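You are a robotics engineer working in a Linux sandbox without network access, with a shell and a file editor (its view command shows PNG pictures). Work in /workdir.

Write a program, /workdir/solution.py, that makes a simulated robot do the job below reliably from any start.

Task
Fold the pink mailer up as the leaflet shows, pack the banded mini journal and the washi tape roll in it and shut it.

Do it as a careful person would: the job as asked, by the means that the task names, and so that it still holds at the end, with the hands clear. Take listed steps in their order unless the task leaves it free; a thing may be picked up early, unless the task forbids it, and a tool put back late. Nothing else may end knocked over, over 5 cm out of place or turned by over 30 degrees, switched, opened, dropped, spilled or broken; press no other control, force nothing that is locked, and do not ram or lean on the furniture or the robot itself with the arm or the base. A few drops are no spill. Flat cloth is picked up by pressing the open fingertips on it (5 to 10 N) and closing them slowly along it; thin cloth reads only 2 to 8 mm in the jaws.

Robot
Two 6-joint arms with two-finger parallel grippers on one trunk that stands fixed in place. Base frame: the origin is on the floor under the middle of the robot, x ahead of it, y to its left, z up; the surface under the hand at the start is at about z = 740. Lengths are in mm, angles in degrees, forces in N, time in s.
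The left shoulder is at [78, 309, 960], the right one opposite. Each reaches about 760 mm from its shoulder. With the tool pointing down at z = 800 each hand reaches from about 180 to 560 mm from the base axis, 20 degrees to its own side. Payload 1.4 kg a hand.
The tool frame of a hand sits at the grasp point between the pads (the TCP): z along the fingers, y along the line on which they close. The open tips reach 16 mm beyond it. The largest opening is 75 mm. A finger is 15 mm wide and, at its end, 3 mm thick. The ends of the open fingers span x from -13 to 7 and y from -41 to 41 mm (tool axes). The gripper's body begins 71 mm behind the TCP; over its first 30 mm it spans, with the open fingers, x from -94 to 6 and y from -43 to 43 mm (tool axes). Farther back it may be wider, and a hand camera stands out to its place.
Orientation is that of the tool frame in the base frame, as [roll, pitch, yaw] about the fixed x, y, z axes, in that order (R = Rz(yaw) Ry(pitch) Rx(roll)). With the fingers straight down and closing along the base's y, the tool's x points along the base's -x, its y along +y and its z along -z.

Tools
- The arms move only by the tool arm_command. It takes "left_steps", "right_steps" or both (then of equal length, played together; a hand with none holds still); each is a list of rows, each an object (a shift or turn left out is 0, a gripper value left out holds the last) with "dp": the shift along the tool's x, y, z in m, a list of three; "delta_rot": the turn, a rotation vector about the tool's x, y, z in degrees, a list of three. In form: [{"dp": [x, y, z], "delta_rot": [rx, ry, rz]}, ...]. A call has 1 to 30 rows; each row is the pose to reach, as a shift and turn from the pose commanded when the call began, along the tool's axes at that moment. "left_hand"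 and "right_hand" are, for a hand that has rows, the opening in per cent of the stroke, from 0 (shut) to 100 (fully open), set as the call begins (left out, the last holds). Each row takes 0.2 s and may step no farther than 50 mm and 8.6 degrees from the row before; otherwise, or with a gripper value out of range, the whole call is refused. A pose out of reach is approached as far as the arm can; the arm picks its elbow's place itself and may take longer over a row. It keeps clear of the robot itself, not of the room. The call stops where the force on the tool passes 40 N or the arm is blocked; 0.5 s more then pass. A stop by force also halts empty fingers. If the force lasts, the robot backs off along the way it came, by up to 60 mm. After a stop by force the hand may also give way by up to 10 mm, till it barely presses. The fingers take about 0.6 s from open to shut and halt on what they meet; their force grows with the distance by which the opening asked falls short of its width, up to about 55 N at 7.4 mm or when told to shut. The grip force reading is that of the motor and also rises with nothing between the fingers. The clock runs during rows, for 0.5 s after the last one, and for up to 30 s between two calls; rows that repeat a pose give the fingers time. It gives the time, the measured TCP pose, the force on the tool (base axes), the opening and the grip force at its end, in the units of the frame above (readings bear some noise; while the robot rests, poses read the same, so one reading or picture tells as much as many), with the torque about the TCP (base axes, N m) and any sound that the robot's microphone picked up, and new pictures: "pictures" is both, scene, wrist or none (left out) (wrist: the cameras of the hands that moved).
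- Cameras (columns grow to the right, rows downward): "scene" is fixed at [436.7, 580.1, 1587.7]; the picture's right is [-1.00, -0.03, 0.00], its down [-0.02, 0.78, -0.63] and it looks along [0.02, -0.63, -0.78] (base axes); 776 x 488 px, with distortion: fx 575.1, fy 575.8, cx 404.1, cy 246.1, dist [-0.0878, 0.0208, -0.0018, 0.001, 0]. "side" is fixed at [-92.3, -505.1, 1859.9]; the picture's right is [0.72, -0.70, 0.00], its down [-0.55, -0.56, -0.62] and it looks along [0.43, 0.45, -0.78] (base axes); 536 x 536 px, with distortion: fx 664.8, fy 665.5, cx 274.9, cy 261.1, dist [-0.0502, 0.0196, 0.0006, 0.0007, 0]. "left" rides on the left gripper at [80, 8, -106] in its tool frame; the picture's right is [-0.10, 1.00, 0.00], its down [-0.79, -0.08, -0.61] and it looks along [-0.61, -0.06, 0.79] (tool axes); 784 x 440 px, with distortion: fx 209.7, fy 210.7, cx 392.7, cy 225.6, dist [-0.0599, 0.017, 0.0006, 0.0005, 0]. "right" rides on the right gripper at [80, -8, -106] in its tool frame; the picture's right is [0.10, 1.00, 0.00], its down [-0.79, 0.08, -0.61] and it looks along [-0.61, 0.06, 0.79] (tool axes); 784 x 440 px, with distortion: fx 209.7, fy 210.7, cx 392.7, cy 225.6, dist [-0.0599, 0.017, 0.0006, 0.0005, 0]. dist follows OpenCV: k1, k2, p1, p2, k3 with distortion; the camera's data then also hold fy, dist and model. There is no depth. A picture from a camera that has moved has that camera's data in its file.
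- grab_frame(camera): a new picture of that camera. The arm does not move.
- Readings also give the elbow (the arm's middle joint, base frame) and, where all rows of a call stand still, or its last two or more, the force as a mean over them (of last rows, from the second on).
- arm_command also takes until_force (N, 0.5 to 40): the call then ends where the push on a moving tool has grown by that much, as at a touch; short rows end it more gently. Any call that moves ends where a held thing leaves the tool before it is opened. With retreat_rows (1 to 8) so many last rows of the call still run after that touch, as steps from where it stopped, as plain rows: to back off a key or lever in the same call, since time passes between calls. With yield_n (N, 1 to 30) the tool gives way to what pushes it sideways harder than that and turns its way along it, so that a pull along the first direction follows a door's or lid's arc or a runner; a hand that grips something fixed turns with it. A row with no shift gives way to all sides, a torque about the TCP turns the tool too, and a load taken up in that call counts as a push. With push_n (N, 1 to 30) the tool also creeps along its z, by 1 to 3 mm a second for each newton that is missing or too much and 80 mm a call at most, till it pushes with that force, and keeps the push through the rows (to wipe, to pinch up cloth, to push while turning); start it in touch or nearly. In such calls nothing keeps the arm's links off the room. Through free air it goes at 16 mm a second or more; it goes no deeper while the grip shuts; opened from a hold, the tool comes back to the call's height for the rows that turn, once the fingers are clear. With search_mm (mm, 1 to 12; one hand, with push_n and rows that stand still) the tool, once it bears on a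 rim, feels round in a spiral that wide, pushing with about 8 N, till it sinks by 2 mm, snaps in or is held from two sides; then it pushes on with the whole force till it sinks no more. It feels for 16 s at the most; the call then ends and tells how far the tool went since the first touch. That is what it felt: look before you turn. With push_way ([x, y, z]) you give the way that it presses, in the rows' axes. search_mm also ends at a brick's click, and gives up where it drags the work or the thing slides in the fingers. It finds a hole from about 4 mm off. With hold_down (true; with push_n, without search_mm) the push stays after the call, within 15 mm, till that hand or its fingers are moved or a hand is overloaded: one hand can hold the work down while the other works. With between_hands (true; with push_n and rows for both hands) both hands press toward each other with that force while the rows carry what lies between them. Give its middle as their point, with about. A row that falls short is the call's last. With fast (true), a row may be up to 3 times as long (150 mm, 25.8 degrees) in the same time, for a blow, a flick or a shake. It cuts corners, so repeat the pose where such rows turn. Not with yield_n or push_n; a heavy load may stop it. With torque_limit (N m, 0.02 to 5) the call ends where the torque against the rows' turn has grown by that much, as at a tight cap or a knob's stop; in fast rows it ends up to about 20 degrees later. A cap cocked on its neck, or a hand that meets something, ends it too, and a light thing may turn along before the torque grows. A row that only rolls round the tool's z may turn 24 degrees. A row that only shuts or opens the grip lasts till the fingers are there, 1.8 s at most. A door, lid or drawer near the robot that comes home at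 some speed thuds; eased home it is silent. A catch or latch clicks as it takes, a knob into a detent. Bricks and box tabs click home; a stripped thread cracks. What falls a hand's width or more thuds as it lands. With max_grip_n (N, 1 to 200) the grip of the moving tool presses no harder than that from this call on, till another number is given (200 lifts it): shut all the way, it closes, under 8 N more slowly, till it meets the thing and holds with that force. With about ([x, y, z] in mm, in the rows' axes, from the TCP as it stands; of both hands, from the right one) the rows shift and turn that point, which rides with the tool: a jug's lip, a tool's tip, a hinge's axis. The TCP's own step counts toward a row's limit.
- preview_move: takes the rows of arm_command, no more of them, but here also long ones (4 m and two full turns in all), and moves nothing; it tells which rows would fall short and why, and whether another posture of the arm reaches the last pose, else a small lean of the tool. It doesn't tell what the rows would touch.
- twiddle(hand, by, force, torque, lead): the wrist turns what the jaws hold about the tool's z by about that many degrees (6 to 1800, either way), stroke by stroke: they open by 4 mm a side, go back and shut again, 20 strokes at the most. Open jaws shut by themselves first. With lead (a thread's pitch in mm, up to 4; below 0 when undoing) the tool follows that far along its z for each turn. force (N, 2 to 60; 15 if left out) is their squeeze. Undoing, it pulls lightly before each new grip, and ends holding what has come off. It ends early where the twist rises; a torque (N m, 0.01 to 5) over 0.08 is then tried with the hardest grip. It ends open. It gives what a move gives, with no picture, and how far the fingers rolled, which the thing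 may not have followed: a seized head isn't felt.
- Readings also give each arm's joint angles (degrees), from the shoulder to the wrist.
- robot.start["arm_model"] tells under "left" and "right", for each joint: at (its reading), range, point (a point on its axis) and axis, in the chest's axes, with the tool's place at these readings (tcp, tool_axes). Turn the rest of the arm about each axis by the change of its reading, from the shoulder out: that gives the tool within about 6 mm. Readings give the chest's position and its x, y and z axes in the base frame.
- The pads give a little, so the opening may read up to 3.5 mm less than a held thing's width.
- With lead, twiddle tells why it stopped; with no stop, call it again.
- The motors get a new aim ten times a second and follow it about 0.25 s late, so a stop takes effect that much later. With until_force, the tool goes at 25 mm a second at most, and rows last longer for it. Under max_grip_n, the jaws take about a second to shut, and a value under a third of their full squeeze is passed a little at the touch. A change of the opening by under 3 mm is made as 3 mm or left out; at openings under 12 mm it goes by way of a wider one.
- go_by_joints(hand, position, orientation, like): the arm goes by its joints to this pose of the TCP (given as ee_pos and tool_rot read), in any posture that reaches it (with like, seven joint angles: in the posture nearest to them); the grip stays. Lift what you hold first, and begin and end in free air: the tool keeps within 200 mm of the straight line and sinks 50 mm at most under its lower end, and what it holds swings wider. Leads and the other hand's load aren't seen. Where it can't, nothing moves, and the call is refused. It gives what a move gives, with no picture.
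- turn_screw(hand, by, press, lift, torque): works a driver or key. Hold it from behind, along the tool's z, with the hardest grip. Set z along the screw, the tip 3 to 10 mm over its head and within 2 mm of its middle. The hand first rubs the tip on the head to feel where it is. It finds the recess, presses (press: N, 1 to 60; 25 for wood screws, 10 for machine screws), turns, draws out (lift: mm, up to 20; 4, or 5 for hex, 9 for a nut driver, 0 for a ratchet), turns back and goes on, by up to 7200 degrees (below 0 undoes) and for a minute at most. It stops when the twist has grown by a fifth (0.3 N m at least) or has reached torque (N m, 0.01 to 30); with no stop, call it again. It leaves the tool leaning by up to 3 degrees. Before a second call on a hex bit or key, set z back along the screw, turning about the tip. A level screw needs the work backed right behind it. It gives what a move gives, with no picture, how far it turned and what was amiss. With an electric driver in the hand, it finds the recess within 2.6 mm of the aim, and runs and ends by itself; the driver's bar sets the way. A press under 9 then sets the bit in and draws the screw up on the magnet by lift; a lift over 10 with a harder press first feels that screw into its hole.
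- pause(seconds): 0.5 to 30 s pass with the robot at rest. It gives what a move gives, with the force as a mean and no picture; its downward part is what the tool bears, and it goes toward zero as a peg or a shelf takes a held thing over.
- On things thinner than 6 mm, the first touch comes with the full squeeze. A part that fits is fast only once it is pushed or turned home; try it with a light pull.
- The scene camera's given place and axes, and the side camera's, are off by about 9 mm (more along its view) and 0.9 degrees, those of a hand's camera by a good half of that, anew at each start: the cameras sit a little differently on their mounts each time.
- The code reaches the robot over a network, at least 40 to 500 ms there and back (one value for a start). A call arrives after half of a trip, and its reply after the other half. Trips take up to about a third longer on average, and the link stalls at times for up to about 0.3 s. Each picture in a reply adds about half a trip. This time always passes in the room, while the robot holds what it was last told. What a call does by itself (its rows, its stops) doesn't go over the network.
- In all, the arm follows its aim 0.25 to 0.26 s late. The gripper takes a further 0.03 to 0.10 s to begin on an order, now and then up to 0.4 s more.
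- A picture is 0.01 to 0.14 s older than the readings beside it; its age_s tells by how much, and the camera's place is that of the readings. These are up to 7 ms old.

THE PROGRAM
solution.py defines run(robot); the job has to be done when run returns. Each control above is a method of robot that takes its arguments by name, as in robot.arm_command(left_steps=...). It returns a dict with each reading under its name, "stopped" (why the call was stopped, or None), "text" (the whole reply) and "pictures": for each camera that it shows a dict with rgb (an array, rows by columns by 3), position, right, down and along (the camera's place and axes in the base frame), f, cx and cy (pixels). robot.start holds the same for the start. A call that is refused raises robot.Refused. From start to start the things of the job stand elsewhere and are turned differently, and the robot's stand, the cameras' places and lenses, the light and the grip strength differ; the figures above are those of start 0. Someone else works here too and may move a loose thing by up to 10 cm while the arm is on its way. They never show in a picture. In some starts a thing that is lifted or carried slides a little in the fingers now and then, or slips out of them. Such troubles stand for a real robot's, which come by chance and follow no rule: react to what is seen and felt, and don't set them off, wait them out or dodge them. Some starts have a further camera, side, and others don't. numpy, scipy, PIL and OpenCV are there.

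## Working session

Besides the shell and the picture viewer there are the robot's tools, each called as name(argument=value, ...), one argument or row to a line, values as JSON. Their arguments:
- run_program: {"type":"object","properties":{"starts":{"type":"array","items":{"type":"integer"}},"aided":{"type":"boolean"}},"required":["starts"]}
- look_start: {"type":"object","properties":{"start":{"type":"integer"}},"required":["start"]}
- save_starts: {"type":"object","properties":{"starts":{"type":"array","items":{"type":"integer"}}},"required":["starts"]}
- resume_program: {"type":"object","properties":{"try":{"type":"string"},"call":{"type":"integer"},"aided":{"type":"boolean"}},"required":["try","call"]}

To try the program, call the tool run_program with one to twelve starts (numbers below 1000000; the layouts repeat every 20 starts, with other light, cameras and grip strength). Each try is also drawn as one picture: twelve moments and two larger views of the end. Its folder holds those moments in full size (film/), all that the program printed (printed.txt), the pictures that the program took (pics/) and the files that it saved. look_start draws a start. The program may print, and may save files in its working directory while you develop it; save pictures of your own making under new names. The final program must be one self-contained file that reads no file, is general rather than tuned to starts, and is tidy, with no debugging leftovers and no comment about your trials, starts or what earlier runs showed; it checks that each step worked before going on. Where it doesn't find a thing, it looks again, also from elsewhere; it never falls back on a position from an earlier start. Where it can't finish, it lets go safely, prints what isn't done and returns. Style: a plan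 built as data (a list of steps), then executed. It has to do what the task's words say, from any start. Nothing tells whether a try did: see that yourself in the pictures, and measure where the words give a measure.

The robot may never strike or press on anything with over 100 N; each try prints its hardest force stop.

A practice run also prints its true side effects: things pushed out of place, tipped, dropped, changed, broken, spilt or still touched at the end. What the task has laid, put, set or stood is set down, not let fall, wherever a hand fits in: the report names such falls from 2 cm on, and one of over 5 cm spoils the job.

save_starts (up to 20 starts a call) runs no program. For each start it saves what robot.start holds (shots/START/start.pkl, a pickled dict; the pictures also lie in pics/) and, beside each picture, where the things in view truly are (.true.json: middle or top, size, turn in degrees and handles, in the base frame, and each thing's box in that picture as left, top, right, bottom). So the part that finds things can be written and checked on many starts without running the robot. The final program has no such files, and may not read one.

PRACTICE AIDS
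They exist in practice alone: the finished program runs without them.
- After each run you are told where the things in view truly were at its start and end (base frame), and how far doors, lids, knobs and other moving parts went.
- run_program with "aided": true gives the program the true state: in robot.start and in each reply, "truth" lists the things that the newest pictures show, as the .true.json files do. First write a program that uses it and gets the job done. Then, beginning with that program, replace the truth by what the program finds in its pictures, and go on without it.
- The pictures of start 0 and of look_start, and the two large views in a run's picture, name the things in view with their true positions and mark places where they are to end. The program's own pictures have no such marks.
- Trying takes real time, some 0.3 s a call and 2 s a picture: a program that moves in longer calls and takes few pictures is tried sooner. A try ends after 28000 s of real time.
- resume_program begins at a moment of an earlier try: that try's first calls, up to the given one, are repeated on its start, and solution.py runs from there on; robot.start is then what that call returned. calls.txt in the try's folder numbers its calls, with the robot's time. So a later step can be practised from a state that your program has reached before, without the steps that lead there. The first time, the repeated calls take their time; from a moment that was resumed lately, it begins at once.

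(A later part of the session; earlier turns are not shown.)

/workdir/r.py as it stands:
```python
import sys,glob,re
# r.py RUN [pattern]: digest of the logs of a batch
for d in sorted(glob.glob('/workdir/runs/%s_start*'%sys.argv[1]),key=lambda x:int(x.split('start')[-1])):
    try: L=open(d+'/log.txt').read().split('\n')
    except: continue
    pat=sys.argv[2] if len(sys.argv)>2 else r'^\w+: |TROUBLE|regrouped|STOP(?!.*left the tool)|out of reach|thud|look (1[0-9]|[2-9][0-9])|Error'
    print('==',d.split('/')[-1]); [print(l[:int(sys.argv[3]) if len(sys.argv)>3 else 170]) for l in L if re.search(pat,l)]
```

```bash
cd /workdir && cat src/e_plan.py src/dev.py src/d1_bench.py
```

```text
# ---------------------------------------------------------------- the plan
# A step's place is how the mailer is brought to where the hands can work on it, and its hold how one hand keeps it
# there. Place, hold and action are each a method of Job with its arguments. folds are the least angles that the
# creases must be seen to have afterwards.

Step = namedtuple('Step', 'title place hold action folds')

LINED_UP = Job.line_up,
ON_THE_LEFT = Job.fetch, 378, 205, -89
IN_THE_MIDDLE = Job.fetch, 405, 92, -88

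BY_FLAP = Job.take_flap, 'left'
BY_LID = Job.steady_back, 'left', 378, 200, -88
FLAT_ON_TABLE = Job.pin_floor, 'right', *SCOOP_PIN
LEFT_ON_FLOOR = Job.pin_floor, 'left', -30, -21
RIGHT_ON_FLOOR = Job.pin_floor, 'right', 25, -15, 60
LEFT_ON_WALL = Job.pin_wall, 'left', -5, 54, 48, -59
LEFT_ON_CONTENTS = Job.pin_contents, 'left', 68, 30, 31
RIGHT_ON_CONTENTS = Job.pin_contents, 'right', 80, 41, 29

PLAN = [
    Step('survey', None, None, (Job.survey,), {}),
    Step('scoop1', LINED_UP, FLAT_ON_TABLE, (Job.crease_flap, 'left'), {'left top': 32}),
    Step('back', None, BY_FLAP, (Job.twist_wall, 'back'), {'back': 58}),
    Step('front', None, BY_FLAP, (Job.twist_wall, 'front'), {'front': 66}),
    Step('rbe', ON_THE_LEFT, LEFT_ON_FLOOR, (Job.poke_ear, 'right', 'back'), {'right back ear': 68}),
    Step('rfe', ON_THE_LEFT, LEFT_ON_FLOOR, (Job.poke_ear, 'right', 'front'), {'right front ear': 68}),
    Step('scoop2', ON_THE_LEFT, LEFT_ON_FLOOR, (Job.prepare_wall, 'right'), {'right top': 30, 'right outer': 10}),
    Step('stand', ON_THE_LEFT, LEFT_ON_FLOOR, (Job.stand_wall, 'right'), {'right outer': 36}),
    Step('roll', None, BY_LID, (Job.roll_right_wall,), {'right outer': 85, 'right inner': 80}),
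    Step('lbe', IN_THE_MIDDLE, RIGHT_ON_FLOOR, (Job.poke_ear, 'left', 'back'), {'left back ear': 68}),
    Step('lfe', IN_THE_MIDDLE, RIGHT_ON_FLOOR, (Job.poke_ear, 'left', 'front'), {'left front ear': 68}),
    Step('lift', IN_THE_MIDDLE, RIGHT_ON_FLOOR, (Job.prepare_wall, 'left'), {'left outer': 10}),
    Step('stand2', IN_THE_MIDDLE, RIGHT_ON_FLOOR, (Job.stand_wall, 'left'), {'left outer': 36}),
    Step('roll2', IN_THE_MIDDLE, RIGHT_ON_FLOOR, (Job.roll_wall, 'left'), {'left outer': 85, 'left inner': 80}),
    Step('pack1', IN_THE_MIDDLE, None, (Job.pack, 'tape'), {}),
    Step('pack2', IN_THE_MIDDLE, None, (Job.pack, 'journal'), {}),
    Step('wing1', IN_THE_MIDDLE, RIGHT_ON_CONTENTS, (Job.fold_wing, 'left'), {'left wing': 80}),
    Step('wing2', IN_THE_MIDDLE, LEFT_ON_CONTENTS, (Job.fold_wing, 'right'), {'right wing': 80}),
    Step('bend', None, LEFT_ON_WALL, (Job.bend_tuck, 'right'), {'flap': 56}),
    Step('shut', None, LEFT_ON_WALL, (Job.shut_lid, 'right'), {'lid': 84}),
    Step('end', None, None, (Job.wait_clear,), {'lid': 84}),
]
ATTEMPTS = 4


def shortfall(job, step):
    """The creases that are not folded as far as the step asks."""
    return [name for name, least in step.folds.items() if job.box.angles[name] < least]


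def perform(job, step):
    if step.place:
        step.place[0](job, *step.place[1:])
    if step.hold != job.hold:
        job.change_hold(step.hold)
    step.action[0](job, *step.action[1:])
    job.look()
    require(not shortfall(job, step), 'not folded far enough: ' + ', '.join(shortfall(job, step)))


def execute(job, plan):
    """Do the steps in turn. After trouble, go back to any whose folds have sprung open. Gives the steps that are not done."""
    waiting, troubles, upset, mishaps = list(plan), Counter(), False, (Trouble, job.rig.robot.Refused)
    while waiting and max(troubles.values(), default=0) < ATTEMPTS:
        try:
            if upset:
                job.regroup()
                job.mark('regrouped')  #dev
                recent = plan[max(0, plan.index(waiting[0]) - 4):-1]
                waiting = [step for step in recent if (shortfall(job, step) if step.folds else step in waiting)] + plan[-1:]
            upset = False
            job.step = waiting[0].title  #dev
            perform(job, waiting[0])
            job.mark(waiting[0].title)  #dev
            del waiting[0]
        except mishaps as trouble:
            print('%s: %s' % (waiting[0].title, trouble))
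            job.mark('TROUBLE ' + waiting[0].title); job.troubles.append(waiting[0].title)  #dev
            troubles[waiting[0].title] += 1
            upset = True
    if upset:
        with suppress(*mishaps):
            job.regroup()
    return waiting


def run(robot):
    undone = execute(Job(robot), PLAN)
    print('Not done: ' + '; '.join(step.title for step in undone) if undone else 'The mailer is folded, packed and shut.')


# ---------------------------------------------------------------- development only
import pickle, os, sys, time, builtins, traceback
np.set_printoptions(precision=1, suppress=True, linewidth=200)
def print(*a):
    with open('log.txt','a') as f: builtins.print(*a,file=f)
def things(r):
    t=r.get('truth')
    if isinstance(t,dict): t=t.get('things',t)
    return {x['name']:x for x in t or []}
def tname(n):
    return 'pink mailer '+{'front':'front wall','back':'back wall','lid':'lid','flap':'tuck flap'}.get(n,n.replace('wing','lid wing').replace('outer','outer wall').replace('inner','inner wall').replace('top','wall top'))
def short(n): return ''.join(w[0] for w in n.split()) if ' ' in n else n
def true_box(t,box):
    from scipy.optimize import least_squares
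    known=[n for n in CREASES if tname(n) in t]; ang={n:t[tname(n)]['now'] if n in known else box.angles[n] for n in CREASES}
    free=[n for n in CREASES if n not in known]
    def make(x): return Mailer(nudged(box.frame,x[:6]),{**ang,**{n:ang[n]+v for n,v in zip(free,x[6:])}})
    def res(x):
        M=make(x); P=M.panels(); r=[0.02*x]
        if 'pink mailer' in t: r.append(apply(M.frame,[0,0,1.5])-t['pink mailer']['centre']-[0,0,0.3])
        for n in known:
            c=t[tname(n)]; H=P[n]; p=np.array(c['pivot'])-H[:3,3]+[0,0,0.3]; ax=np.array(c['axis'])
            r+=[(p@H[:3,1:3])*0.7,60*np.cross(ax,H[:3,0])]
        return np.concatenate(r)
    return make(least_squares(res,np.zeros(6+len(free)),diff_step=None,x_scale=1,max_nfev=6).x),known
class Spy:
    def __init__(s,robot,n=0): s.r=robot; s.n=n; s.start=robot.start; s.Refused=robot.Refused; s.truth={}
    def __getattr__(s,k):
        def f(**a):
            r=getattr(s.r,k)(**a); s.n+=1
            if k=='grab_frame': s.truth.update(things(r))
            if r.get('stopped'):
                h='left' if 'left hand' in r['stopped'] else 'right'; print(s.n,'STOP',r['stopped'][:70] if 'left the tool' in r['stopped'] else (r['stopped'][:260],r[h+'_ee_pos'],r[h+'_contact_force'],r[h+'_joint angles']))
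            for l in r['text'].split('\n'):
                if 'out of reach' in l:
                    h=l.split()[0]; print(s.n,'!! out of reach',h,l[l.find('(row'):][:90],r.get(h+'_ee_pos'),r.get(h+'_tool_rot'))
                elif 'sound' in l or 'heard' in l: print(s.n,'!!',l[:150])
            return r
        return f
def pack_view(v): return dict(pic={**{k:x for k,x in v.picture.items() if k!='rgb'}},png=cv2.imencode('.png',v.picture['rgb'])[1],pose=v.pose.copy(),doubt=v.doubt,balls=v.balls,white=v.white)
PEEK=''; CHEAT=True
class DevJob(Job):
    def __init__(s,robot,state=None):
        if state: Eyes.__init__=lambda e,rig: setattr(e,'rig',rig)
        Job.__init__(s,Spy(robot)); s.gauge=np.eye(4); s.step=''; s.hold=None; s.cheats=0
        if state:
            d=pickle.load(open('/workdir/runs/%s/st_%d.pkl'%state,'rb')); s.rig.robot.n=state[1]
            for h in HANDS: s.rig[h].agreed=True; s.rig[h].__dict__.update(d[h])
            s.box=s.seen=Mailer(d['frame'],d['angles']); s.__dict__.update(d['more']); s.eyes.__dict__.update(d['eyes'])
        raw=s.eyes.views
        def views(*a,**k):
            s.rig.robot.truth={}; V=raw(*a,**k); s.shots=[pack_view(v) for v in V]; return V
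        s.eyes.views=views
    def mark(s,tag=''):
        n=s.rig.robot.n; d={h:s.rig[h].__dict__ for h in HANDS}
        d.update(frame=s.box.frame,angles=s.box.angles,more={k:v for k,v in s.__dict__.items() if k not in ('rig','box','seen','eyes','shots','hold')}|{'hold':s.hold and (s.hold[0].__name__,)+s.hold[1:]},eyes={k:v for k,v in s.eyes.__dict__.items() if k not in ('rig','views')})
        pickle.dump(d,open('st_%d.pkl'%n,'wb')); print('MARK',n,tag,'t=%.0f'%s.rig.reply['time'],s.box.stance().round().astype(int),' '.join('%s=%.0f'%(short(n),a) for n,a in s.box.angles.items() if abs(a)>2))
    def true(s):
        M,known=true_box(s.rig.robot.truth,Mailer(inv(s.gauge)@s.box.frame,s.box.angles)); return Mailer(s.gauge@M.frame,M.angles),known
    def diff(s,M,known,all=None,least=2.5):
        o=['%s%s%.0f%s'%(short(n),'=' if n in known else '~',M.angles[n],'' if all else '(%.0f)'%s.box.angles[n]) for n in (all or CREASES) if all or abs(M.angles[n]-s.box.angles[n])>=least]
        d=gap(np.eye(4),inv(s.box.frame)@M.frame)
        if np.abs(d).max()>=1.5: o.append('off %s'%d.round().astype(int))
        return o,d
    def peek(s,tag='',hand=None,cam='scene',all=None):
        o=[]
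        if PEEK=='all' or s.step in PEEK.split():
            s.rig.robot.truth={}
            for c in cam.split(): s.rig.robot.grab_frame(camera=c)
            o=s.diff(*s.true(),all)[0]
        for h in (hand or '').split():
            a=s.rig[h]; R=s.box.frame[:3,:3].T
            o.append('| err %s F %s w %.1f'%(R@(apply(a.pose,TIP)-apply(a.aim,TIP)),R@a.force,a.width))
        print(' ',s.rig.robot.n,tag,' '.join(o))
    def survey(s):
        Job.survey(s)
        if s.rig.robot.truth:
            s.gauge=np.eye(4); M=true_box(s.rig.robot.truth,s.box)[0]; M=true_box(s.rig.robot.truth,M)[0].placed(*place_of(M.frame)); s.gauge=s.box.frame@inv(M.frame); print('  gauge',place_of(s.box.frame)-place_of(M.frame),'miss',s.eyes.miss.std().round(2))
    def look(s,hand=None):
        prior,before,grips=s.box,s.seen,dict(s.grips)
        try: Job.look(s,hand)
        except Trouble: s.note(prior,before,grips,hand,'LOST'); raise
        s.note(prior,before,grips,hand,'JUMP %s'%(place_of(s.box.frame)-place_of(prior.frame)) if np.linalg.norm(gap(prior.frame,s.box.frame))>25 else '')
    def note(s,prior,before,grips,hand,tag):
        if not s.rig.robot.truth: return
        M,known=s.true(); o,d=s.diff(M,known,least=4); n=s.rig.robot.n
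        pickle.dump(dict(shots=s.shots,prior=(prior.frame,prior.angles),before=(before.frame,before.angles),true=(M.frame,M.angles),known=known,held=bool(grips),grip=next((s.rig[h].pose for h in grips),None),hand=hand,step=s.step),open('look_%04d.pkl'%n,'wb'))
        e={k:np.linalg.norm(M.corners_of(k)-s.box.corners_of(k),axis=1).max() for k in known+['floor']}; k=max(e,key=e.get); far=e['floor']>5
        print(' ',n,'look %.0f %s'%(e[k],short(k)),' '.join(o),tag,'CHEAT'*bool(CHEAT and e[k]>7))
        if CHEAT and e[k]>7:
            s.cheats+=1; s.box=Mailer(M.frame if far else s.box.frame,M.angles)
            if not s.grips: s.box=s.box.placed(*place_of(s.box.frame))
            s.seen=s.box; s.grips={h:(k,inv(s.box.panel(k))@s.rig[h].pose) for h,(k,_) in s.grips.items()}
def play(robot,state=None,first=None,last=None):
    j=DevJob(robot,state); names=[p.title for p in PLAN]; t0=time.time(); j.troubles=[]
    i0=names.index(first) if first else 0; i1=names.index(last)+1 if last else len(PLAN)
    if isinstance(j.hold,tuple): j.hold=(getattr(Job,j.hold[0]),)+j.hold[1:]
    plan=[p._replace(action=(DevJob.survey,)) if p.title=='survey' else p for p in PLAN[i0:i1]]
    try:
        SETUP(j); left=execute(j,plan); t=j.rig.robot.truth
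        builtins.print('LEFT '+left[0].title if left else 'done',j.troubles,j.cheats,'cheats',j.rig.clicks,'clicks %.0fs'%(time.time()-t0))
    except Exception as e:
        print(traceback.format_exc()[-900:]); builtins.print('CRASH',j.step,j.rig.robot.n,repr(e)[:80]); j.eyes.views()
def SETUP(j): pass


# ---------------------------------------------------------------- looking and getting about

TRAIL = 100
FIXTURES = {'board': (shift(), np.array([[-50, -90, -50], [50, 90, 20]])),
            'leaflet': (rot(x=LEAFLET_SLOPE), np.array([[-210, -5, -120], [210, 300, 0]]))}


def back_off(T, distance):
    return T @ shift(z=-distance)


def down(force):
    return np.array([0, 0, -force])


def require(condition, complaint):
    if not condition:
        raise Trouble(complaint)


class Bench:
    """The robot, and what it knows of the table before it."""

    def __init__(self, robot):
        self.rig = Rig(robot)
        self.eyes = Eyes(self.rig)
        self.box = self.seen = Mailer(np.eye(4))
        self.fixtures, self.grips, self.pins = {}, {}, set()
        self.hold = self.taken = None

    def level(self):
        return on_table(*place_of(self.box.frame))

    def room(self, points, names=FIXTURES):
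        """How far points are from the order board with its items, and from the leaflet."""
        room = np.full(np.shape(points)[:-1], 500.0)
        for name in set(names) & set(self.fixtures):
            room = np.minimum(room, off_block(apply(inv(self.fixtures[name] @ FIXTURES[name][0]), points), FIXTURES[name][1]))
        return room

    def obstacles(self, names=FIXTURES):
        """A function that tells how far points are from the mailer and from these fixtures."""
        card = cKDTree(self.box.dots())
        return lambda points: np.minimum(card.query(points)[0], self.room(points, names))

    def reach(self, hand, pose, width=None):
        self.rig.travel(hand, pose, self.obstacles(), width)

    def approach(self, hand, pose, width=None):
        """Reach a pose that depends on the mailer and look from there, till the mailer is where it was thought to be."""
        for _ in range(3):
            aimed = pose()
            self.reach(hand, aimed, width)
            self.look(hand)
            if np.linalg.norm(gap(aimed, pose())) < 20:
                return
        raise Trouble('the mailer does not stay in place')

    def swung(self, hand, T):
        """The pose turned about the vertical through the fingertips by as little as brings it well within reach."""
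        tip, angles = shift(*apply(T, TIP)), np.arange(-14, 15)
        poses = np.array([tip @ rot(z=angle) @ inv(tip) @ T for angle in angles])
        return poses[np.argmax(np.minimum(leeways(hand, poses), 8) - np.abs(angles) / 4)]

    def go(self, hand, *waypoints, **options):
        return self.rig.move({hand: list(waypoints)}, **options)

    def park(self, hand, distance=190):
        """Wait beside the mailer, with the camera on it."""
        y = np.clip(self.box.frame[1, 3] - SIDE[hand] * distance, -330, 470)
        self.reach(hand, tip_at((np.interp(y, (380, 470), (355, 300)), y, TABLE + 150), rot(x=10 * SIDE[hand]) @ DOWN))

    def look(self, hand=None):
        """See how the mailer stands and is folded; the camera of the hand that is to work on it counts most."""
        views = self.eyes.views(trusted=hand)
        box = follow(self.box, self.seen, views, next((self.rig[hand].pose for hand in self.grips), None))
        require(support(box, views) > 0.58, 'the mailer does not look as it should')
        self.box = self.seen = box
        self.grips = {hand: (name, inv(self.box.panel(name)) @ self.rig[hand].pose) for hand, (name, _) in self.grips.items()}

    def spot(self, name, seek, middle, step):
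        """The frame of a thing that seek(views) finds near middle; if need be the right hand looks from further places."""
        earlier = []
        for x, y in middle + step * np.array([(0, 0), (1, 0), (-1, 0), (0, -1), (0, 1)]):
            lean = np.interp(x, (300, 600), (0, 30))
            self.reach('right', tip_at((np.clip(x - 10 - 3.3 * lean, 270, 480), y, TABLE + 150), rot(y=-lean) @ DOWN), STROKE)
            self.go('right', self.rig['right'].aim)
            earlier += self.eyes.views(['right'])
            score, frame = seek(earlier + self.eyes.views(self.eyes.fixed))
            print('  spot', name, round(score, 2), place_of(frame))  #dev
            if score > 0.7:
                return frame
        raise Trouble('the %s is not to be seen' % name)

    def stand(self, box, x, y, *stance):
        """The mailer at a stance, or as much to the left of it as keeps it off the order board."""
        for aside in range(0, 31, 5):
            placed = box.placed(x, y + aside, *stance)
            if self.room(placed.dots(), ['board']).min() > 8:
                break
        return placed

    def lookouts(self, hand, count=8):
        """Unlike poses from which a hand's camera sees most of the flat mailer, in a short round."""
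        chance, rim, middle, poses = np.random.default_rng(0), self.box.corners(), 100 - 100 * SIDE[hand], []
        for _ in range(3000):
            point = chance.uniform((280, middle - 160, TABLE + 60), (440, middle + 160, TABLE + 150))
            T = tip_at(point, rot(z=-90) @ leaning(hand, *chance.uniform((0, 0, -130), (120, 55, 60))))
            x, y, z = apply(inv(T @ self.eyes.given[hand]), rim).T
            seen = (np.abs(x) < 1.8 * z) & (np.abs(y) < z) & ((np.abs(x) > 0.55 * z) | (y < 0))
            if seen.mean() > 0.6:
                balls = apply(T, hand_shape(STROKE)[:, :3])
                if balls[:, 2].min() > TABLE + 55 and self.room(balls, ['leaflet']).min() > 60 and leeway(hand, [T]) > 9:
                    poses.append(T)
        require(len(poses) >= count, 'the %s hand cannot get a view of the mailer' % hand)
        q, chosen = np.vstack([self.rig[hand].q, inverse(hand, np.array(poses))[0]]), [0]
        apart = np.linalg.norm(q[:, None] - q, axis=2)
        for _ in range(count):
            chosen.append(apart[chosen].min(0).argmax())
        for k in range(count):
            chosen[k + 1:] = sorted(chosen[k + 1:], key=apart[chosen[k]].__getitem__)
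        return [poses[k - 1] for k in chosen[1:]]

    def find_leaflet(self, views):
        """The leaflet stands behind the mailer and faces the robot."""
        score, frame = PATTERNS['leaflet'].seek(views, 0, (660, 150), 200, self.box)
        print('  leaflet', round(score, 2), place_of(frame))  #dev
        if score > 0.4:
            self.fixtures['leaflet'] = frame

    def survey(self):
        """Find the flat mailer and the leaflet, and calibrate the arms and cameras on the mailer."""
        eyes = self.eyes
        eyes.reset()
        views = eyes.views()
        self.box = fit(find(self.box, views), views, flat_doubt(15, 5), (24, 16, 8, 4))[0]
        require(sum(eyes.sight(name, view, self.box) for name, view in zip(eyes.given, views)) >= 2, 'the flat mailer is not to be seen')
        self.find_leaflet(views)
        for hand in HANDS[::-1]:
            self.box = eyes.calibrate(self.box)
            self.park(OTHER[hand], 400)
            for pose in self.lookouts(hand):
                with suppress(Trouble):
                    self.reach(hand, pose, STROKE)
                self.go(hand, self.rig[hand].aim)
                if eyes.sight(hand, eyes.view(hand), self.box):
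                    self.box = eyes.calibrate(self.box)
                    print('  sight', hand, len(eyes.sightings), np.abs(eyes.miss).max().round(1))  #dev
                else:  #dev
                    print('  NO sight', hand)  #dev
            require(sum(name == hand for name, *_ in eyes.sightings) >= 5, 'the %s camera saw too little of the mailer' % hand)
        self.park('left', 400)
        self.fixtures['board'] = self.spot('order board', lambda views: PATTERNS['board'].seek(views, 4, (400, -150), 260, self.box), (410, -210), 110)
        views = eyes.views(eyes.fixed)
        require(support(self.box, views) > 0.7, 'the mailer was moved while it was being measured')
        self.seen, eyes.calibrated = self.box, True
        self.find_leaflet(views + eyes.views(HANDS))
```

```bash
cd /workdir && python3 r.py 124 '^\w+: |JUMP|LOST|STOP(?!.*left the tool)|thud|look (1[0-9]|[2-9][0-9])' 150
```

```text
== 124_start21
  371 look 4 lo lt=46(50) off [0 2 0 0 0 0] JUMP [19.2 56.2 -0.8] 
  376 look 5 li  JUMP [32.1 50.8 -2.3] 
  421 look 14 front front=88(95) lt=43(47) off [-3 -7  4 -3  0  0] JUMP [-27.6  -0.   -1.2] 
  427 look 26 rfe front=88(99) lid=8(2) off [ -5 -10   7  -5  -1  -3]  
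  438 look 16 rfe front=88(97) lid=7(-3) lt=43(48) off [-3 -8  4 -6  0 -1]  
  478 look 11 lfe front~88(93) lid=13(8) off [-1 -7  2 -3  0  0]  
491 STOP ('stopped in row 21 (right hand): the force on the tool passed its limit at 40 N (the readings are from after the stop); the commanded pose i
lift: the right arm was stopped on its way
stand2: not folded far enough: left outer
stand2: not folded far enough: left outer
stand2: not folded far enough: left outer
stand2: not folded far enough: left outer
== 124_start24
  400 look 44 ri lt=45(41) li=10(15) ro=85(90) rt=58(93) ri=78(86) off [ 0 -1 -2  0  0  0]  
  405 look 45 ri lt=45(41) li=10(16) ro=85(90) rt=58(93) ri=78(86)  
  420 look 44 ri li=10(16) ro=85(90) rt=58(93) ri=78(86) off [ 0  0 -2  0  0  0]  
  425 look 45 ri lt=45(40) li=10(15) ro=85(90) rt=58(93) ri=78(86) off [ 0 -1 -2  0  0  0]  
  436 look 44 ri ro=85(90) rt=58(93) ri=78(86) off [ 0 -1 -2  0  0  0]  
  449 look 44 ri ro=85(90) rt=58(93) ri=78(86) off [ 0 -1 -2  0  0 -1]  
  482 look 62 li lt=53(93) li=64(86) ro=84(90) rt=49(93)  
roll2: the left wall sprang back
  489 look 63 li lt=53(94) li=64(87) rfe=82(90) rt~61(91) ri=65(85)  
  495 look 55 li lt=53(87) li=64(84) rfe=82(90) rt=52(38) ri=65(82)  
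  501 look 52 li lt~56(87) li=64(84) rfe=82(89) rt=52(37) ri=65(80)  
bend: not folded far enough: flap
bend: not folded far enough: flap
  910 look 8 ri rbe=87(83) rt~44(49) ri=66(72) off [ 0 -1 -2  0  0  0] JUMP [-38.4   8.2  -7.3] 
shut: not folded far enough: lid
  983 look 4 ri flap=78(84) rt~40(49) off [ 0  0 -2  0  0  0] JUMP [-33.8   4.6 -10.9] 
shut: not folded far enough: lid
  1059 look 4 rw off [-1  1 -2  0  0  0] JUMP [-33.7  23.1  -7.8] 
shut: not folded far enough: lid
shut: not folded far enough: lid
== 124_start26
  88 look 32 front front=0(31)  
  277 look 16 ri li=14(9) rt=7(3) ri=15(3)  
  746 look 17 lw lid=82(86) flap=97(92) lw=108(91) off [-2  0 -2  0  0  0]  
end: not folded far enough: lid
shut: not folded far enough: lid
  882 look 13 flap flap=63(82) off [-1  1 -2  0  0  0]  
shut: not folded far enough: lid
  951 look 14 flap lid=61(56) flap=63(83) off [-1  1 -2  0  1  1]  
shut: not folded far enough: lid
  1019 look 13 flap lid=59(53) flap=63(85) off [-1  1 -2  0  0  0]  
shut: not folded far enough: lid
== 124_start27
wing1: the left wing is caught
  624 look 23 lw lw=28(2) lt=86(93) li=93(86) off [ 1  0 -2  0  0  0]  
  783 look 10 flap flap=97(85) off [ 0 -1 -2  0  0  0]  
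shut: not folded far enough: lid
  790 look 11 flap flap=97(84) off [ 1 -1 -2  0  0  0]  
  812 look 11 flap flap=97(85)  
  846 look 26 flap lid=58(54) flap=61(95)  
shut: not folded far enough: lid
  914 look 83 flap lid=58(90) flap=61(90) LOST 
shut: the mailer does not look as it should
  979 look 19 flap lid=60(50) flap=61(85)  
shut: not folded far enough: lid
== 124_start32
== 124_start33
  313 look 25 rw rw=-1(-30) rt=37(45) ri=16(9)  
== 124_start34
  481 look 58 li lt=55(92) li=63(84) off [ 0  0 -2  0  0  0]  
roll2: the left wall sprang back
  491 look 60 li lt=55(93) li=63(85)  
  497 look 59 li lt=55(92) li=63(85)  
  503 look 59 li lt=55(92) li=63(85)  
wing1: the left wing is caught
== 124_start35
  501 look 59 li lo=52(46) lt=55(91) li=63(87) off [ 0 -1 -2  0  0  0]  
roll2: the left wall sprang back
  511 look 60 li flap=-1(38) lo~52(46) lt=55(91) li=63(87)  
  517 look 56 li lt=55(88) li=63(84)  
  523 look 56 li lt=55(88) li=63(84)  
pack2: the journal is not fast in the hand
pack2: the journal is no longer there
pack2: the journal is no longer there
pack2: the journal is no longer there
```

```bash
cd /workdir && cat src/a_core.py
```

```text
import re
from collections import Counter, namedtuple
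from contextlib import suppress
from functools import cached_property
from itertools import product

import cv2
import numpy as np
from scipy.linalg import block_diag, expm
from scipy.spatial import cKDTree
from scipy.spatial.transform import Rotation

TABLE = 740.0
HANDS = ('left', 'right')
SIDE = {'left': -1, 'right': 1}
OTHER = {'left': 'right', 'right': 'left'}


class Trouble(Exception):
    """A step did not go as it should."""


# ---------------------------------------------------------------- frames

def rot(x=0.0, y=0.0, z=0.0):
    """Rigid motion that turns by a rotation vector in degrees."""
    T = np.eye(4)
    T[:3, :3] = cv2.Rodrigues(np.radians([x, y, z]))[0]
    return T


def shift(x=0.0, y=0.0, z=0.0):
    T = np.eye(4)
    T[:3, 3] = x, y, z
    return T


def turn_of(T):
    return np.degrees(Rotation.from_matrix(T[..., :3, :3]).as_rotvec())


def nudged(T, step):
    """T shifted by step[:3] and turned about its own origin by step[3:], both along the outer axes."""
    return shift(*(T[:3, 3] + step[:3])) @ rot(*step[3:]) @ shift(*-T[:3, 3]) @ T


def gap(A, B):
    """The step that nudges A onto B."""
    return np.r_[B[:3, 3] - A[:3, 3], turn_of(B[:3, :3] @ A[:3, :3].T)]


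def apply(T, points):
    return np.asarray(points, float) @ T[:3, :3].T + T[:3, 3]


def on_table(x, y, yaw):
    return shift(x, y, TABLE) @ rot(z=yaw)


def place_of(T):
    return np.array([T[0, 3], T[1, 3], np.degrees(np.arctan2(T[1, 0], T[0, 0]))])


def sin(degrees):
    return np.sin(np.radians(degrees))


def cos(degrees):
    return np.cos(np.radians(degrees))


inv = np.linalg.inv


# ---------------------------------------------------------------- the arms

DOWN = np.diag([-1.0, 1, -1, 1])
JOINT_LOW = np.array([-148, -88, 2, -88, 2, -118.0])
JOINT_HIGH = np.array([173, 118, 175, 88, 178, 118.0])
JOINT_REST = np.array([0, 0, 90, 90, 90, 0.0])
STIFFNESS = np.array([80, 80, 80, 10, 10, 10.0]) * 1000
FLEX = np.array([0.05, 0.05, 0.05, 0.43, 0.6, 0.43]) / 1000
PIVOTS = np.array([[60, 0, 919.1], [80, 0, 960], [80, 0, 1224], [325, 0, 1284], [325, 0, 1210], [325, 0, 1210]])
TCP_AT_REST = np.array([281, 0, 1043.7])
WRIST = np.array([-44, 0, -166.3])
TIP = np.array([7.0, 0, 16])
BEAM = np.array([[-100, -400, 800], [172, 400, 895]])
SHOULDER = np.array([70, 300, 945])
STROKE = 75.0


def forward(hand, q):
    """Tool pose at joint angles q, with each joint's pivot and axis."""
    s = -SIDE[hand]
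    axes = np.array([[0, 0, -s], [0, 1, 0], [0, 1, 0], [0, 1, 0], [s, 0, 0], [0, 0, s]], float)
    T, pivots, turned = np.eye(4), [], []
    for pivot, axis, angle in zip(PIVOTS + [0, 300 * s, 0], axes, q - JOINT_REST):
        pivots.append(apply(T, pivot))
        turned.append(T[:3, :3] @ axis)
        T = T @ shift(*pivot) @ rot(*axis * angle) @ shift(*-pivot)
    return T @ shift(*TCP_AT_REST + [0, 300 * s, 0]) @ DOWN, np.array(pivots), np.array(turned)


def inverse(hand, T):
    """Joint angles for tool poses T, and the reach that the arm has to spare there."""
    s = -SIDE[hand]
    R = T[..., :3, :3]
    wrist = T[..., :3, 3] + R @ WRIST - [60, 300 * s, 960]
    swing = np.arctan2(wrist[..., 1], wrist[..., 0])
    c, n = np.cos(swing)[..., None], np.sin(swing)[..., None]
    Q = R @ DOWN[:3, :3]
    out, across = c * Q[..., 0, :] + n * Q[..., 1, :], c * Q[..., 1, :] - n * Q[..., 0, :]
    pitch = np.arctan2(out[..., 2], Q[..., 2, 2])
    x = np.hypot(wrist[..., 0], wrist[..., 1]) - 20 + 74 * np.sin(pitch)
    z = wrist[..., 2] + 74 * np.cos(pitch)
    upper, fore, span = 264, np.hypot(245, 60), np.hypot(x, z)
    bend = np.arccos(np.clip((span ** 2 - upper ** 2 - fore ** 2) / (2 * upper * fore), -1, 1))
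    shoulder = np.arctan2(x, z) - np.arctan2(fore * np.sin(bend), upper + fore * np.cos(bend))
    elbow = bend + np.arctan2(60, 245)
    q = [-s * swing, shoulder, elbow, pitch - shoulder - elbow + np.pi,
         np.pi / 2 - s * np.arcsin(np.clip(across[..., 2], -1, 1)), s * np.arctan2(across[..., 0], across[..., 1])]
    return np.degrees(np.stack(q, -1)), upper + fore - span


def joint_torques(hand, q, push):
    """The torques in N mm with which the joints exert the wrench push, and those that the arm's weight puts on them."""
    T, pivots, axes = forward(hand, q)
    weights = ((12, pivots[1:3].mean(0), 2), (8.3, pivots[2:4].mean(0), 3), (8, pivots[4], 4), (6, apply(T, [-44, 0, -90]), 6))
    moments = sum(np.cross(at - pivots, [0, 0, -weight]) * (np.arange(6) < joints)[:, None] for weight, at, joints in weights)
    return np.sum(axes * (np.cross(T[:3, 3] - pivots, push[:3]) + push[3:]), 1), np.sum(axes * moments, 1)


def digging(hand, T, way):
    """By how much friction presses a fingertip that slides along way into the table, for each newton of it."""
    T, pivots, axes = forward(hand, inverse(hand, T)[0])
    speeds = np.cross(axes, apply(T, TIP) - pivots)
    give = speeds[:, 2] / STIFFNESS @ speeds
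    return give @ way / give[2]


def hand_shape(width):
    """The gripper, its camera and the wrist as balls (x, y, z, radius) in the tool frame."""
    balls = []
    for z, back, thick in ((14, -2, 3), (7, -11, 4), (0, -20, 5), (-11, -35, 8), (-22, -50, 12), (-33, -98, 15), (-48, -98, 20)):
        r = thick / 2
        for x in np.linspace(back + r, 7 - r, 2 + int((7 - back) / 12)):
            balls += [(x, s * (width / 2 + r), z - r + 2, r) for s in (-1, 1)]
    balls += [(x, y, -86, 16) for x in np.linspace(-80, -8, 4) for y in np.linspace(-29, 29, 4)]
    balls += [(x, 0, -120, 8) for x in (5, 20, 35, 50, 65)]
    return np.array(balls + [(86, 0, -118, 19), (-44, 0, -125, 34), (-44, 0, -166, 42)])


BULK = hand_shape(STROKE)[-24:]


def arm_shape(hand, q, width):
    T, pivots, axes = forward(hand, q)
    balls = hand_shape(width)
    balls[:, :3] = apply(T, balls[:, :3])
    motor = [np.r_[pivots[4] + axes[4] * -SIDE[hand] * k, 36] for k in (35, 65)]
    forearm = [np.r_[pivots[3] + (pivots[2] - pivots[3]) * k, 40] for k in np.linspace(0, 1, 6)]
    return np.vstack([balls, motor, forearm])


def off_block(points, block):
    """How far points lie outside a block between two corners; below zero inside it."""
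    beyond = np.maximum(block[0] - points, points - block[1])
    return np.linalg.norm(np.maximum(beyond, 0), axis=-1) + np.minimum(beyond.max(-1), 0)


def off_trunk(points):
    """How far points lie from the beam that bears the arms, and from the shoulders."""
    x, y, z = np.moveaxis(points, -1, 0)
    return np.minimum(off_block(points, BEAM), np.linalg.norm(np.stack([x, np.abs(y), z], -1) - SHOULDER, axis=-1) - 65)


def bulk(poses):
    """The balls of the gripper's body, the camera and the wrist at these poses: their places and radii."""
    return np.einsum('...ij,kj->...ki', poses[..., :3, :3], BULK[:, :3]) + poses[..., None, :3, 3], BULK[:, 3]


def leeways(hand, poses):
    """How easily an arm takes each of these poses, in degrees or the like; below zero it can't."""
    poses = np.asarray(poses)
    (q, spare), (points, radii) = inverse(hand, poses), bulk(poses)
    return np.min([(q - JOINT_LOW).min(-1), (JOINT_HIGH - q).min(-1), spare / 2, (off_trunk(points) - radii).min(-1) / 3], 0)


def leeway(hand, poses):
    return leeways(hand, poses).min()


class Arm:
    """What is known of one arm: its calibration, its last command and its last readings."""

    def __init__(self, hand, reply):
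        self.hand = hand
        self.calibrate(np.zeros(18))
        self.lag = np.zeros(6)
        self.read(reply)
        self.forget()

    def calibrate(self, errors):
        """errors: of the arm's foot, of its joints' zeros and of its camera's mount, six of each."""
        foot = shift(*PIVOTS[0] - [0, 300 * SIDE[self.hand], 0])
        self.errors, self.zero = errors, errors[6:12]
        self.foot, self.mount = nudged(foot, errors[:6]) @ inv(foot), nudged(np.eye(4), errors[12:])

    def read(self, reply):
        self.reading = shift(*reply[self.hand + '_ee_pos'])
        self.reading[:3, :3] = Rotation.from_euler('xyz', reply[self.hand + '_tool_rot'], degrees=True).as_matrix()
        self.q = inverse(self.hand, self.reading)[0]
        self.width = reply[self.hand + '_width']
        self.force = np.array(reply[self.hand + '_contact_force'])

    def forget(self):
        """Take the place where the arm stands as its command."""
        self.push, self.agreed = np.zeros(6), False
        self.command, self.aim = self.reading.copy(), self.pose

    def bend(self, q, push):
        exerted, weight = joint_torques(self.hand, q, push)
        return self.zero + FLEX * (weight - exerted)

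    def place(self, q, push=np.zeros(6)):
        """Where the tool truly is when the joints read q."""
        return self.foot @ forward(self.hand, q + self.bend(q, push))[0]

    def joints(self, T, push=np.zeros(6)):
        """What the joints read when the tool truly is at T."""
        q = inverse(self.hand, inv(self.foot) @ T)[0]
        return q - self.bend(q, push)

    @property
    def pose(self):
        return self.place(self.q, self.push)

    def pushed(self, force):
        """The waypoint where the tool is aimed, with force added to its push."""
        return self.aim, self.push + pushing(self.aim, force)[1]

    def order(self, aim, push):
        """The command under which the soft joints hold the tool at aim while it exerts the wrench push."""
        q = self.joints(aim, push)
        q = q + np.degrees(joint_torques(self.hand, q, push)[0] / STIFFNESS) + self.lag
        return forward(self.hand, np.clip(q, JOINT_LOW, JOINT_HIGH))[0]


def pushing(T, force, at=TIP):
    """A waypoint where the tool exerts force (base axes) at its point at."""
    force = np.asarray(force, float)
    return T, np.r_[force, np.cross(T[:3, :3] @ at, force)]


class Rig:
    """Moves the two arms in true base coordinates."""

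    def __init__(self, robot):
        self.robot = robot
        self.reply = robot.start
        self.clicks = 0
        self.arms = {hand: Arm(hand, robot.start) for hand in HANDS}

    def __getitem__(self, hand):
        return self.arms[hand]

    def take(self, reply):
        self.reply = reply
        self.clicks += sum(line.count('click') for line in reply['text'].splitlines() if line.startswith('heard'))
        for arm in self.arms.values():
            arm.read(reply)

    def wait(self, seconds):
        self.take(self.robot.pause(seconds=seconds))

    def rows(self, paths, speed, spin):
        """Cut the paths, which have equally many waypoints, into rows (command, aim, push) that keep time."""
        rows = {hand: [(self[hand].command, self[hand].aim, self[hand].push)] for hand in paths}
        for points in zip(*paths.values()):
            legs, count = {}, 1
            for hand, point in zip(paths, points):
                command, aim, push = rows[hand][-1]
                goal, wrench = point if isinstance(point, tuple) else (point, np.zeros(6))
                step, pace = gap(aim, goal), gap(command, self[hand].order(goal, wrench))
                count = max(np.linalg.norm(step[:3]) / (0.2 * speed), np.linalg.norm(step[3:]) / (0.2 * spin),
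                            np.linalg.norm(pace[:3]) / min(40, 8 + 0.2 * speed), np.linalg.norm(pace[3:]) / 7, count)
                legs[hand] = aim, step, push, wrench, gap(self[hand].order(aim, push), command)
            for k in np.linspace(0, 1, int(np.ceil(count)) + 1)[1:]:
                for hand, (aim, step, push, wrench, slack) in legs.items():
                    T, w = nudged(aim, step * k), push + (wrench - push) * k
                    rows[hand].append((nudged(self[hand].order(T, w), slack * (1 - k)), T, w))
        return {hand: part[1:] for hand, part in rows.items()}

    def move(self, paths, speed=100, spin=30, dwell=0, width=None, **options):
        """Follow waypoints {hand: [pose or pushing(...)]} in straight lines; True if nothing stopped the arms."""
        longest = max(map(len, paths.values()))
        rows = self.rows({hand: path + path[-1:] * (longest - len(path)) for hand, path in paths.items()}, speed, spin)
        count = max(map(len, rows.values()))
        for hand, part in rows.items():
            rows[hand] = part + part[-1:] * dwell
            if width is not None:
                options[hand + '_hand'] = float(np.clip(width / STROKE * 100, 0, 100))
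        for first in range(0, count + dwell, 30):
            for hand, part in rows.items():
                steps = [inv(self[hand].command) @ row[0] for row in part[first:first + 30]]
                options[hand + '_steps'] = [{'dp': (D[:3, 3] / 1000).tolist(), 'delta_rot': turn_of(D).tolist()} for D in steps]
            self.take(self.robot.arm_command(**options))
            for hand, part in rows.items():
                self[hand].command, self[hand].aim, self[hand].push = part[first:first + 30][-1]
            why = self.reply['stopped']
            if why or 'out of reach' in self.reply['text']:
                self.recover(rows)
                if why and 'left the tool' in why:
                    done = min(first + int(re.search(r'row (\d+)', why + ' row 1').group(1)), count + dwell) - 1
                    return self.move({hand: [row[1:] for row in part[done:]] for hand, part in rows.items()}, speed, spin)
                return False
        return True

    def recover(self, moved):
        """After a stop all commands lapse: a hand that stood pressing presses again."""
        lapsed = [arm for arm in self.arms.values() if self.reply['stopped'] or arm.hand in moved]
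        pressing = {arm.hand: [(arm.aim, arm.push)] for arm in lapsed if arm.hand not in moved and arm.push.any()}
        for arm in lapsed:
            self.agree(arm.hand)
        if pressing:
            self.move(pressing, speed=60)

    def agree(self, hand):
        """Command the pose where the arm stands in full, so that the robot counts later steps from the same pose."""
        arm = self[hand]
        arm.forget()
        with suppress(self.robot.Refused):
            turn = Rotation.from_matrix(arm.command[:3, :3]).as_euler('xyz', degrees=True)
            self.take(self.robot.go_by_joints(hand=hand, position=arm.command[:3, 3].tolist(), orientation=turn.tolist(), like=self.reply[hand + '_joint angles']))
            arm.agreed = True
        print('  agreed', hand, arm.agreed, gap(arm.command, arm.reading), self.reply['stopped'])  #dev

    def learn_lag(self, hand, gain=0.8):
        arm = self[hand]
        miss = arm.joints(arm.aim, arm.push) - arm.q
        arm.lag = np.clip(arm.lag + gain * miss, -5, 5)
        return np.linalg.norm(apply(arm.pose, TIP) - apply(arm.aim, TIP))

    def settle(self, hand, within=1.5):
        """In free air, bring the fingertips to where they are aimed."""
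        for _ in range(3):
            if self.learn_lag(hand) < within:
                break
            self.move({hand: [self[hand].aim]})

    def clearance(self, hand, path, things):
        """At each of the joint angles in path, the room that the arm has from things, the table, the beam and the other arm."""
        other = self[OTHER[hand]]
        far, room = arm_shape(other.hand, inverse(other.hand, other.pose)[0], other.width), []
        for q in path:
            balls = arm_shape(hand, q, self[hand].width)
            at, radius = balls[:, :3], balls[:, 3]
            between = np.linalg.norm(at[:, None] - far[:, :3], axis=2) - far[:, 3] - 15
            room.append(np.min([things(at), at[:, 2] - TABLE - 5, off_trunk(at), between.min(1)] - radius, 1))
        return np.array(room)

    def route(self, hand, goal, things):
        """Joint angles along a way to goal that keeps clear, or at least as clear as its ends are."""
        start, out = self[hand].aim, -SIDE[hand]
        ends = [inverse(hand, T)[0] for T in (start, goal)]
        first, last = self.clearance(hand, ends, things) - 2

        def detours(T):
            moves = [(0, 0, 0), (0, 0, 35), -45 * T[:3, 2], (0, 30 * out, 10), (0, 65 * out, 12), (0, 50 * out, 35), (0, 0, 80),
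                     (0, 90 * out, 60), (30, 0, 140), (-50, 60 * out, 120), (20, 140 * out, 120), (0, 60 * out, 220)]
            return [(np.abs(m).sum(), inverse(hand, shift(*m) @ T)[0]) for m in moves if not any(m) or leeway(hand, [shift(*m) @ T]) > 0]

        best = None
        for (_, a), (_, b) in sorted(product(detours(start), detours(goal)), key=lambda pair: pair[0][0] + pair[1][0]):
            knots = ends[0], a, b, ends[1]
            path = [q for p, r in zip(knots, knots[1:]) for q in np.linspace(p, r, 1 + int(np.ceil(np.abs(r - p).max() / 3)))[1:]]
            path = path or ends[1:]
            gone = np.cumsum(np.abs(np.diff([ends[0]] + path, axis=0)).max(1))[:, None]
            wanted = np.minimum(18, np.minimum(first + gone / 2, last + (gone[-1] - gone) / 2))
            lack = (wanted - self.clearance(hand, path, things)).max()
            if best is None or lack < best[0]:
                best = lack, path
            if lack <= 0:
                break
        (best[0] > 0 or min(*first, *last) < 0) and print('  route lack %.0f' % best[0], first + 2, last + 2)  #dev
        return best[1]

    def travel(self, hand, goal, things, width=None):
        """Take a hand through free air to the pose goal; things gives the room round points."""
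        if leeway(hand, [goal]) < -4:
            raise Trouble('the %s hand cannot reach its place' % hand)
        if not self[hand].agreed:
            self.agree(hand)
        poses, path = [forward(hand, q)[0] for q in self.route(hand, goal, things)], [self[hand].aim]
        for T, following in zip(poses, poses[1:]):
            step = gap(path[-1], following)
            if np.linalg.norm(step[:3]) > 38 or np.linalg.norm(step[3:]) > 7:
                path.append(T)
        if not self.move({hand: path[1:] + poses[-1:]}, speed=200, spin=36, width=width):
            raise Trouble('the %s arm was stopped on its way' % hand)
        self.learn_lag(hand)
```

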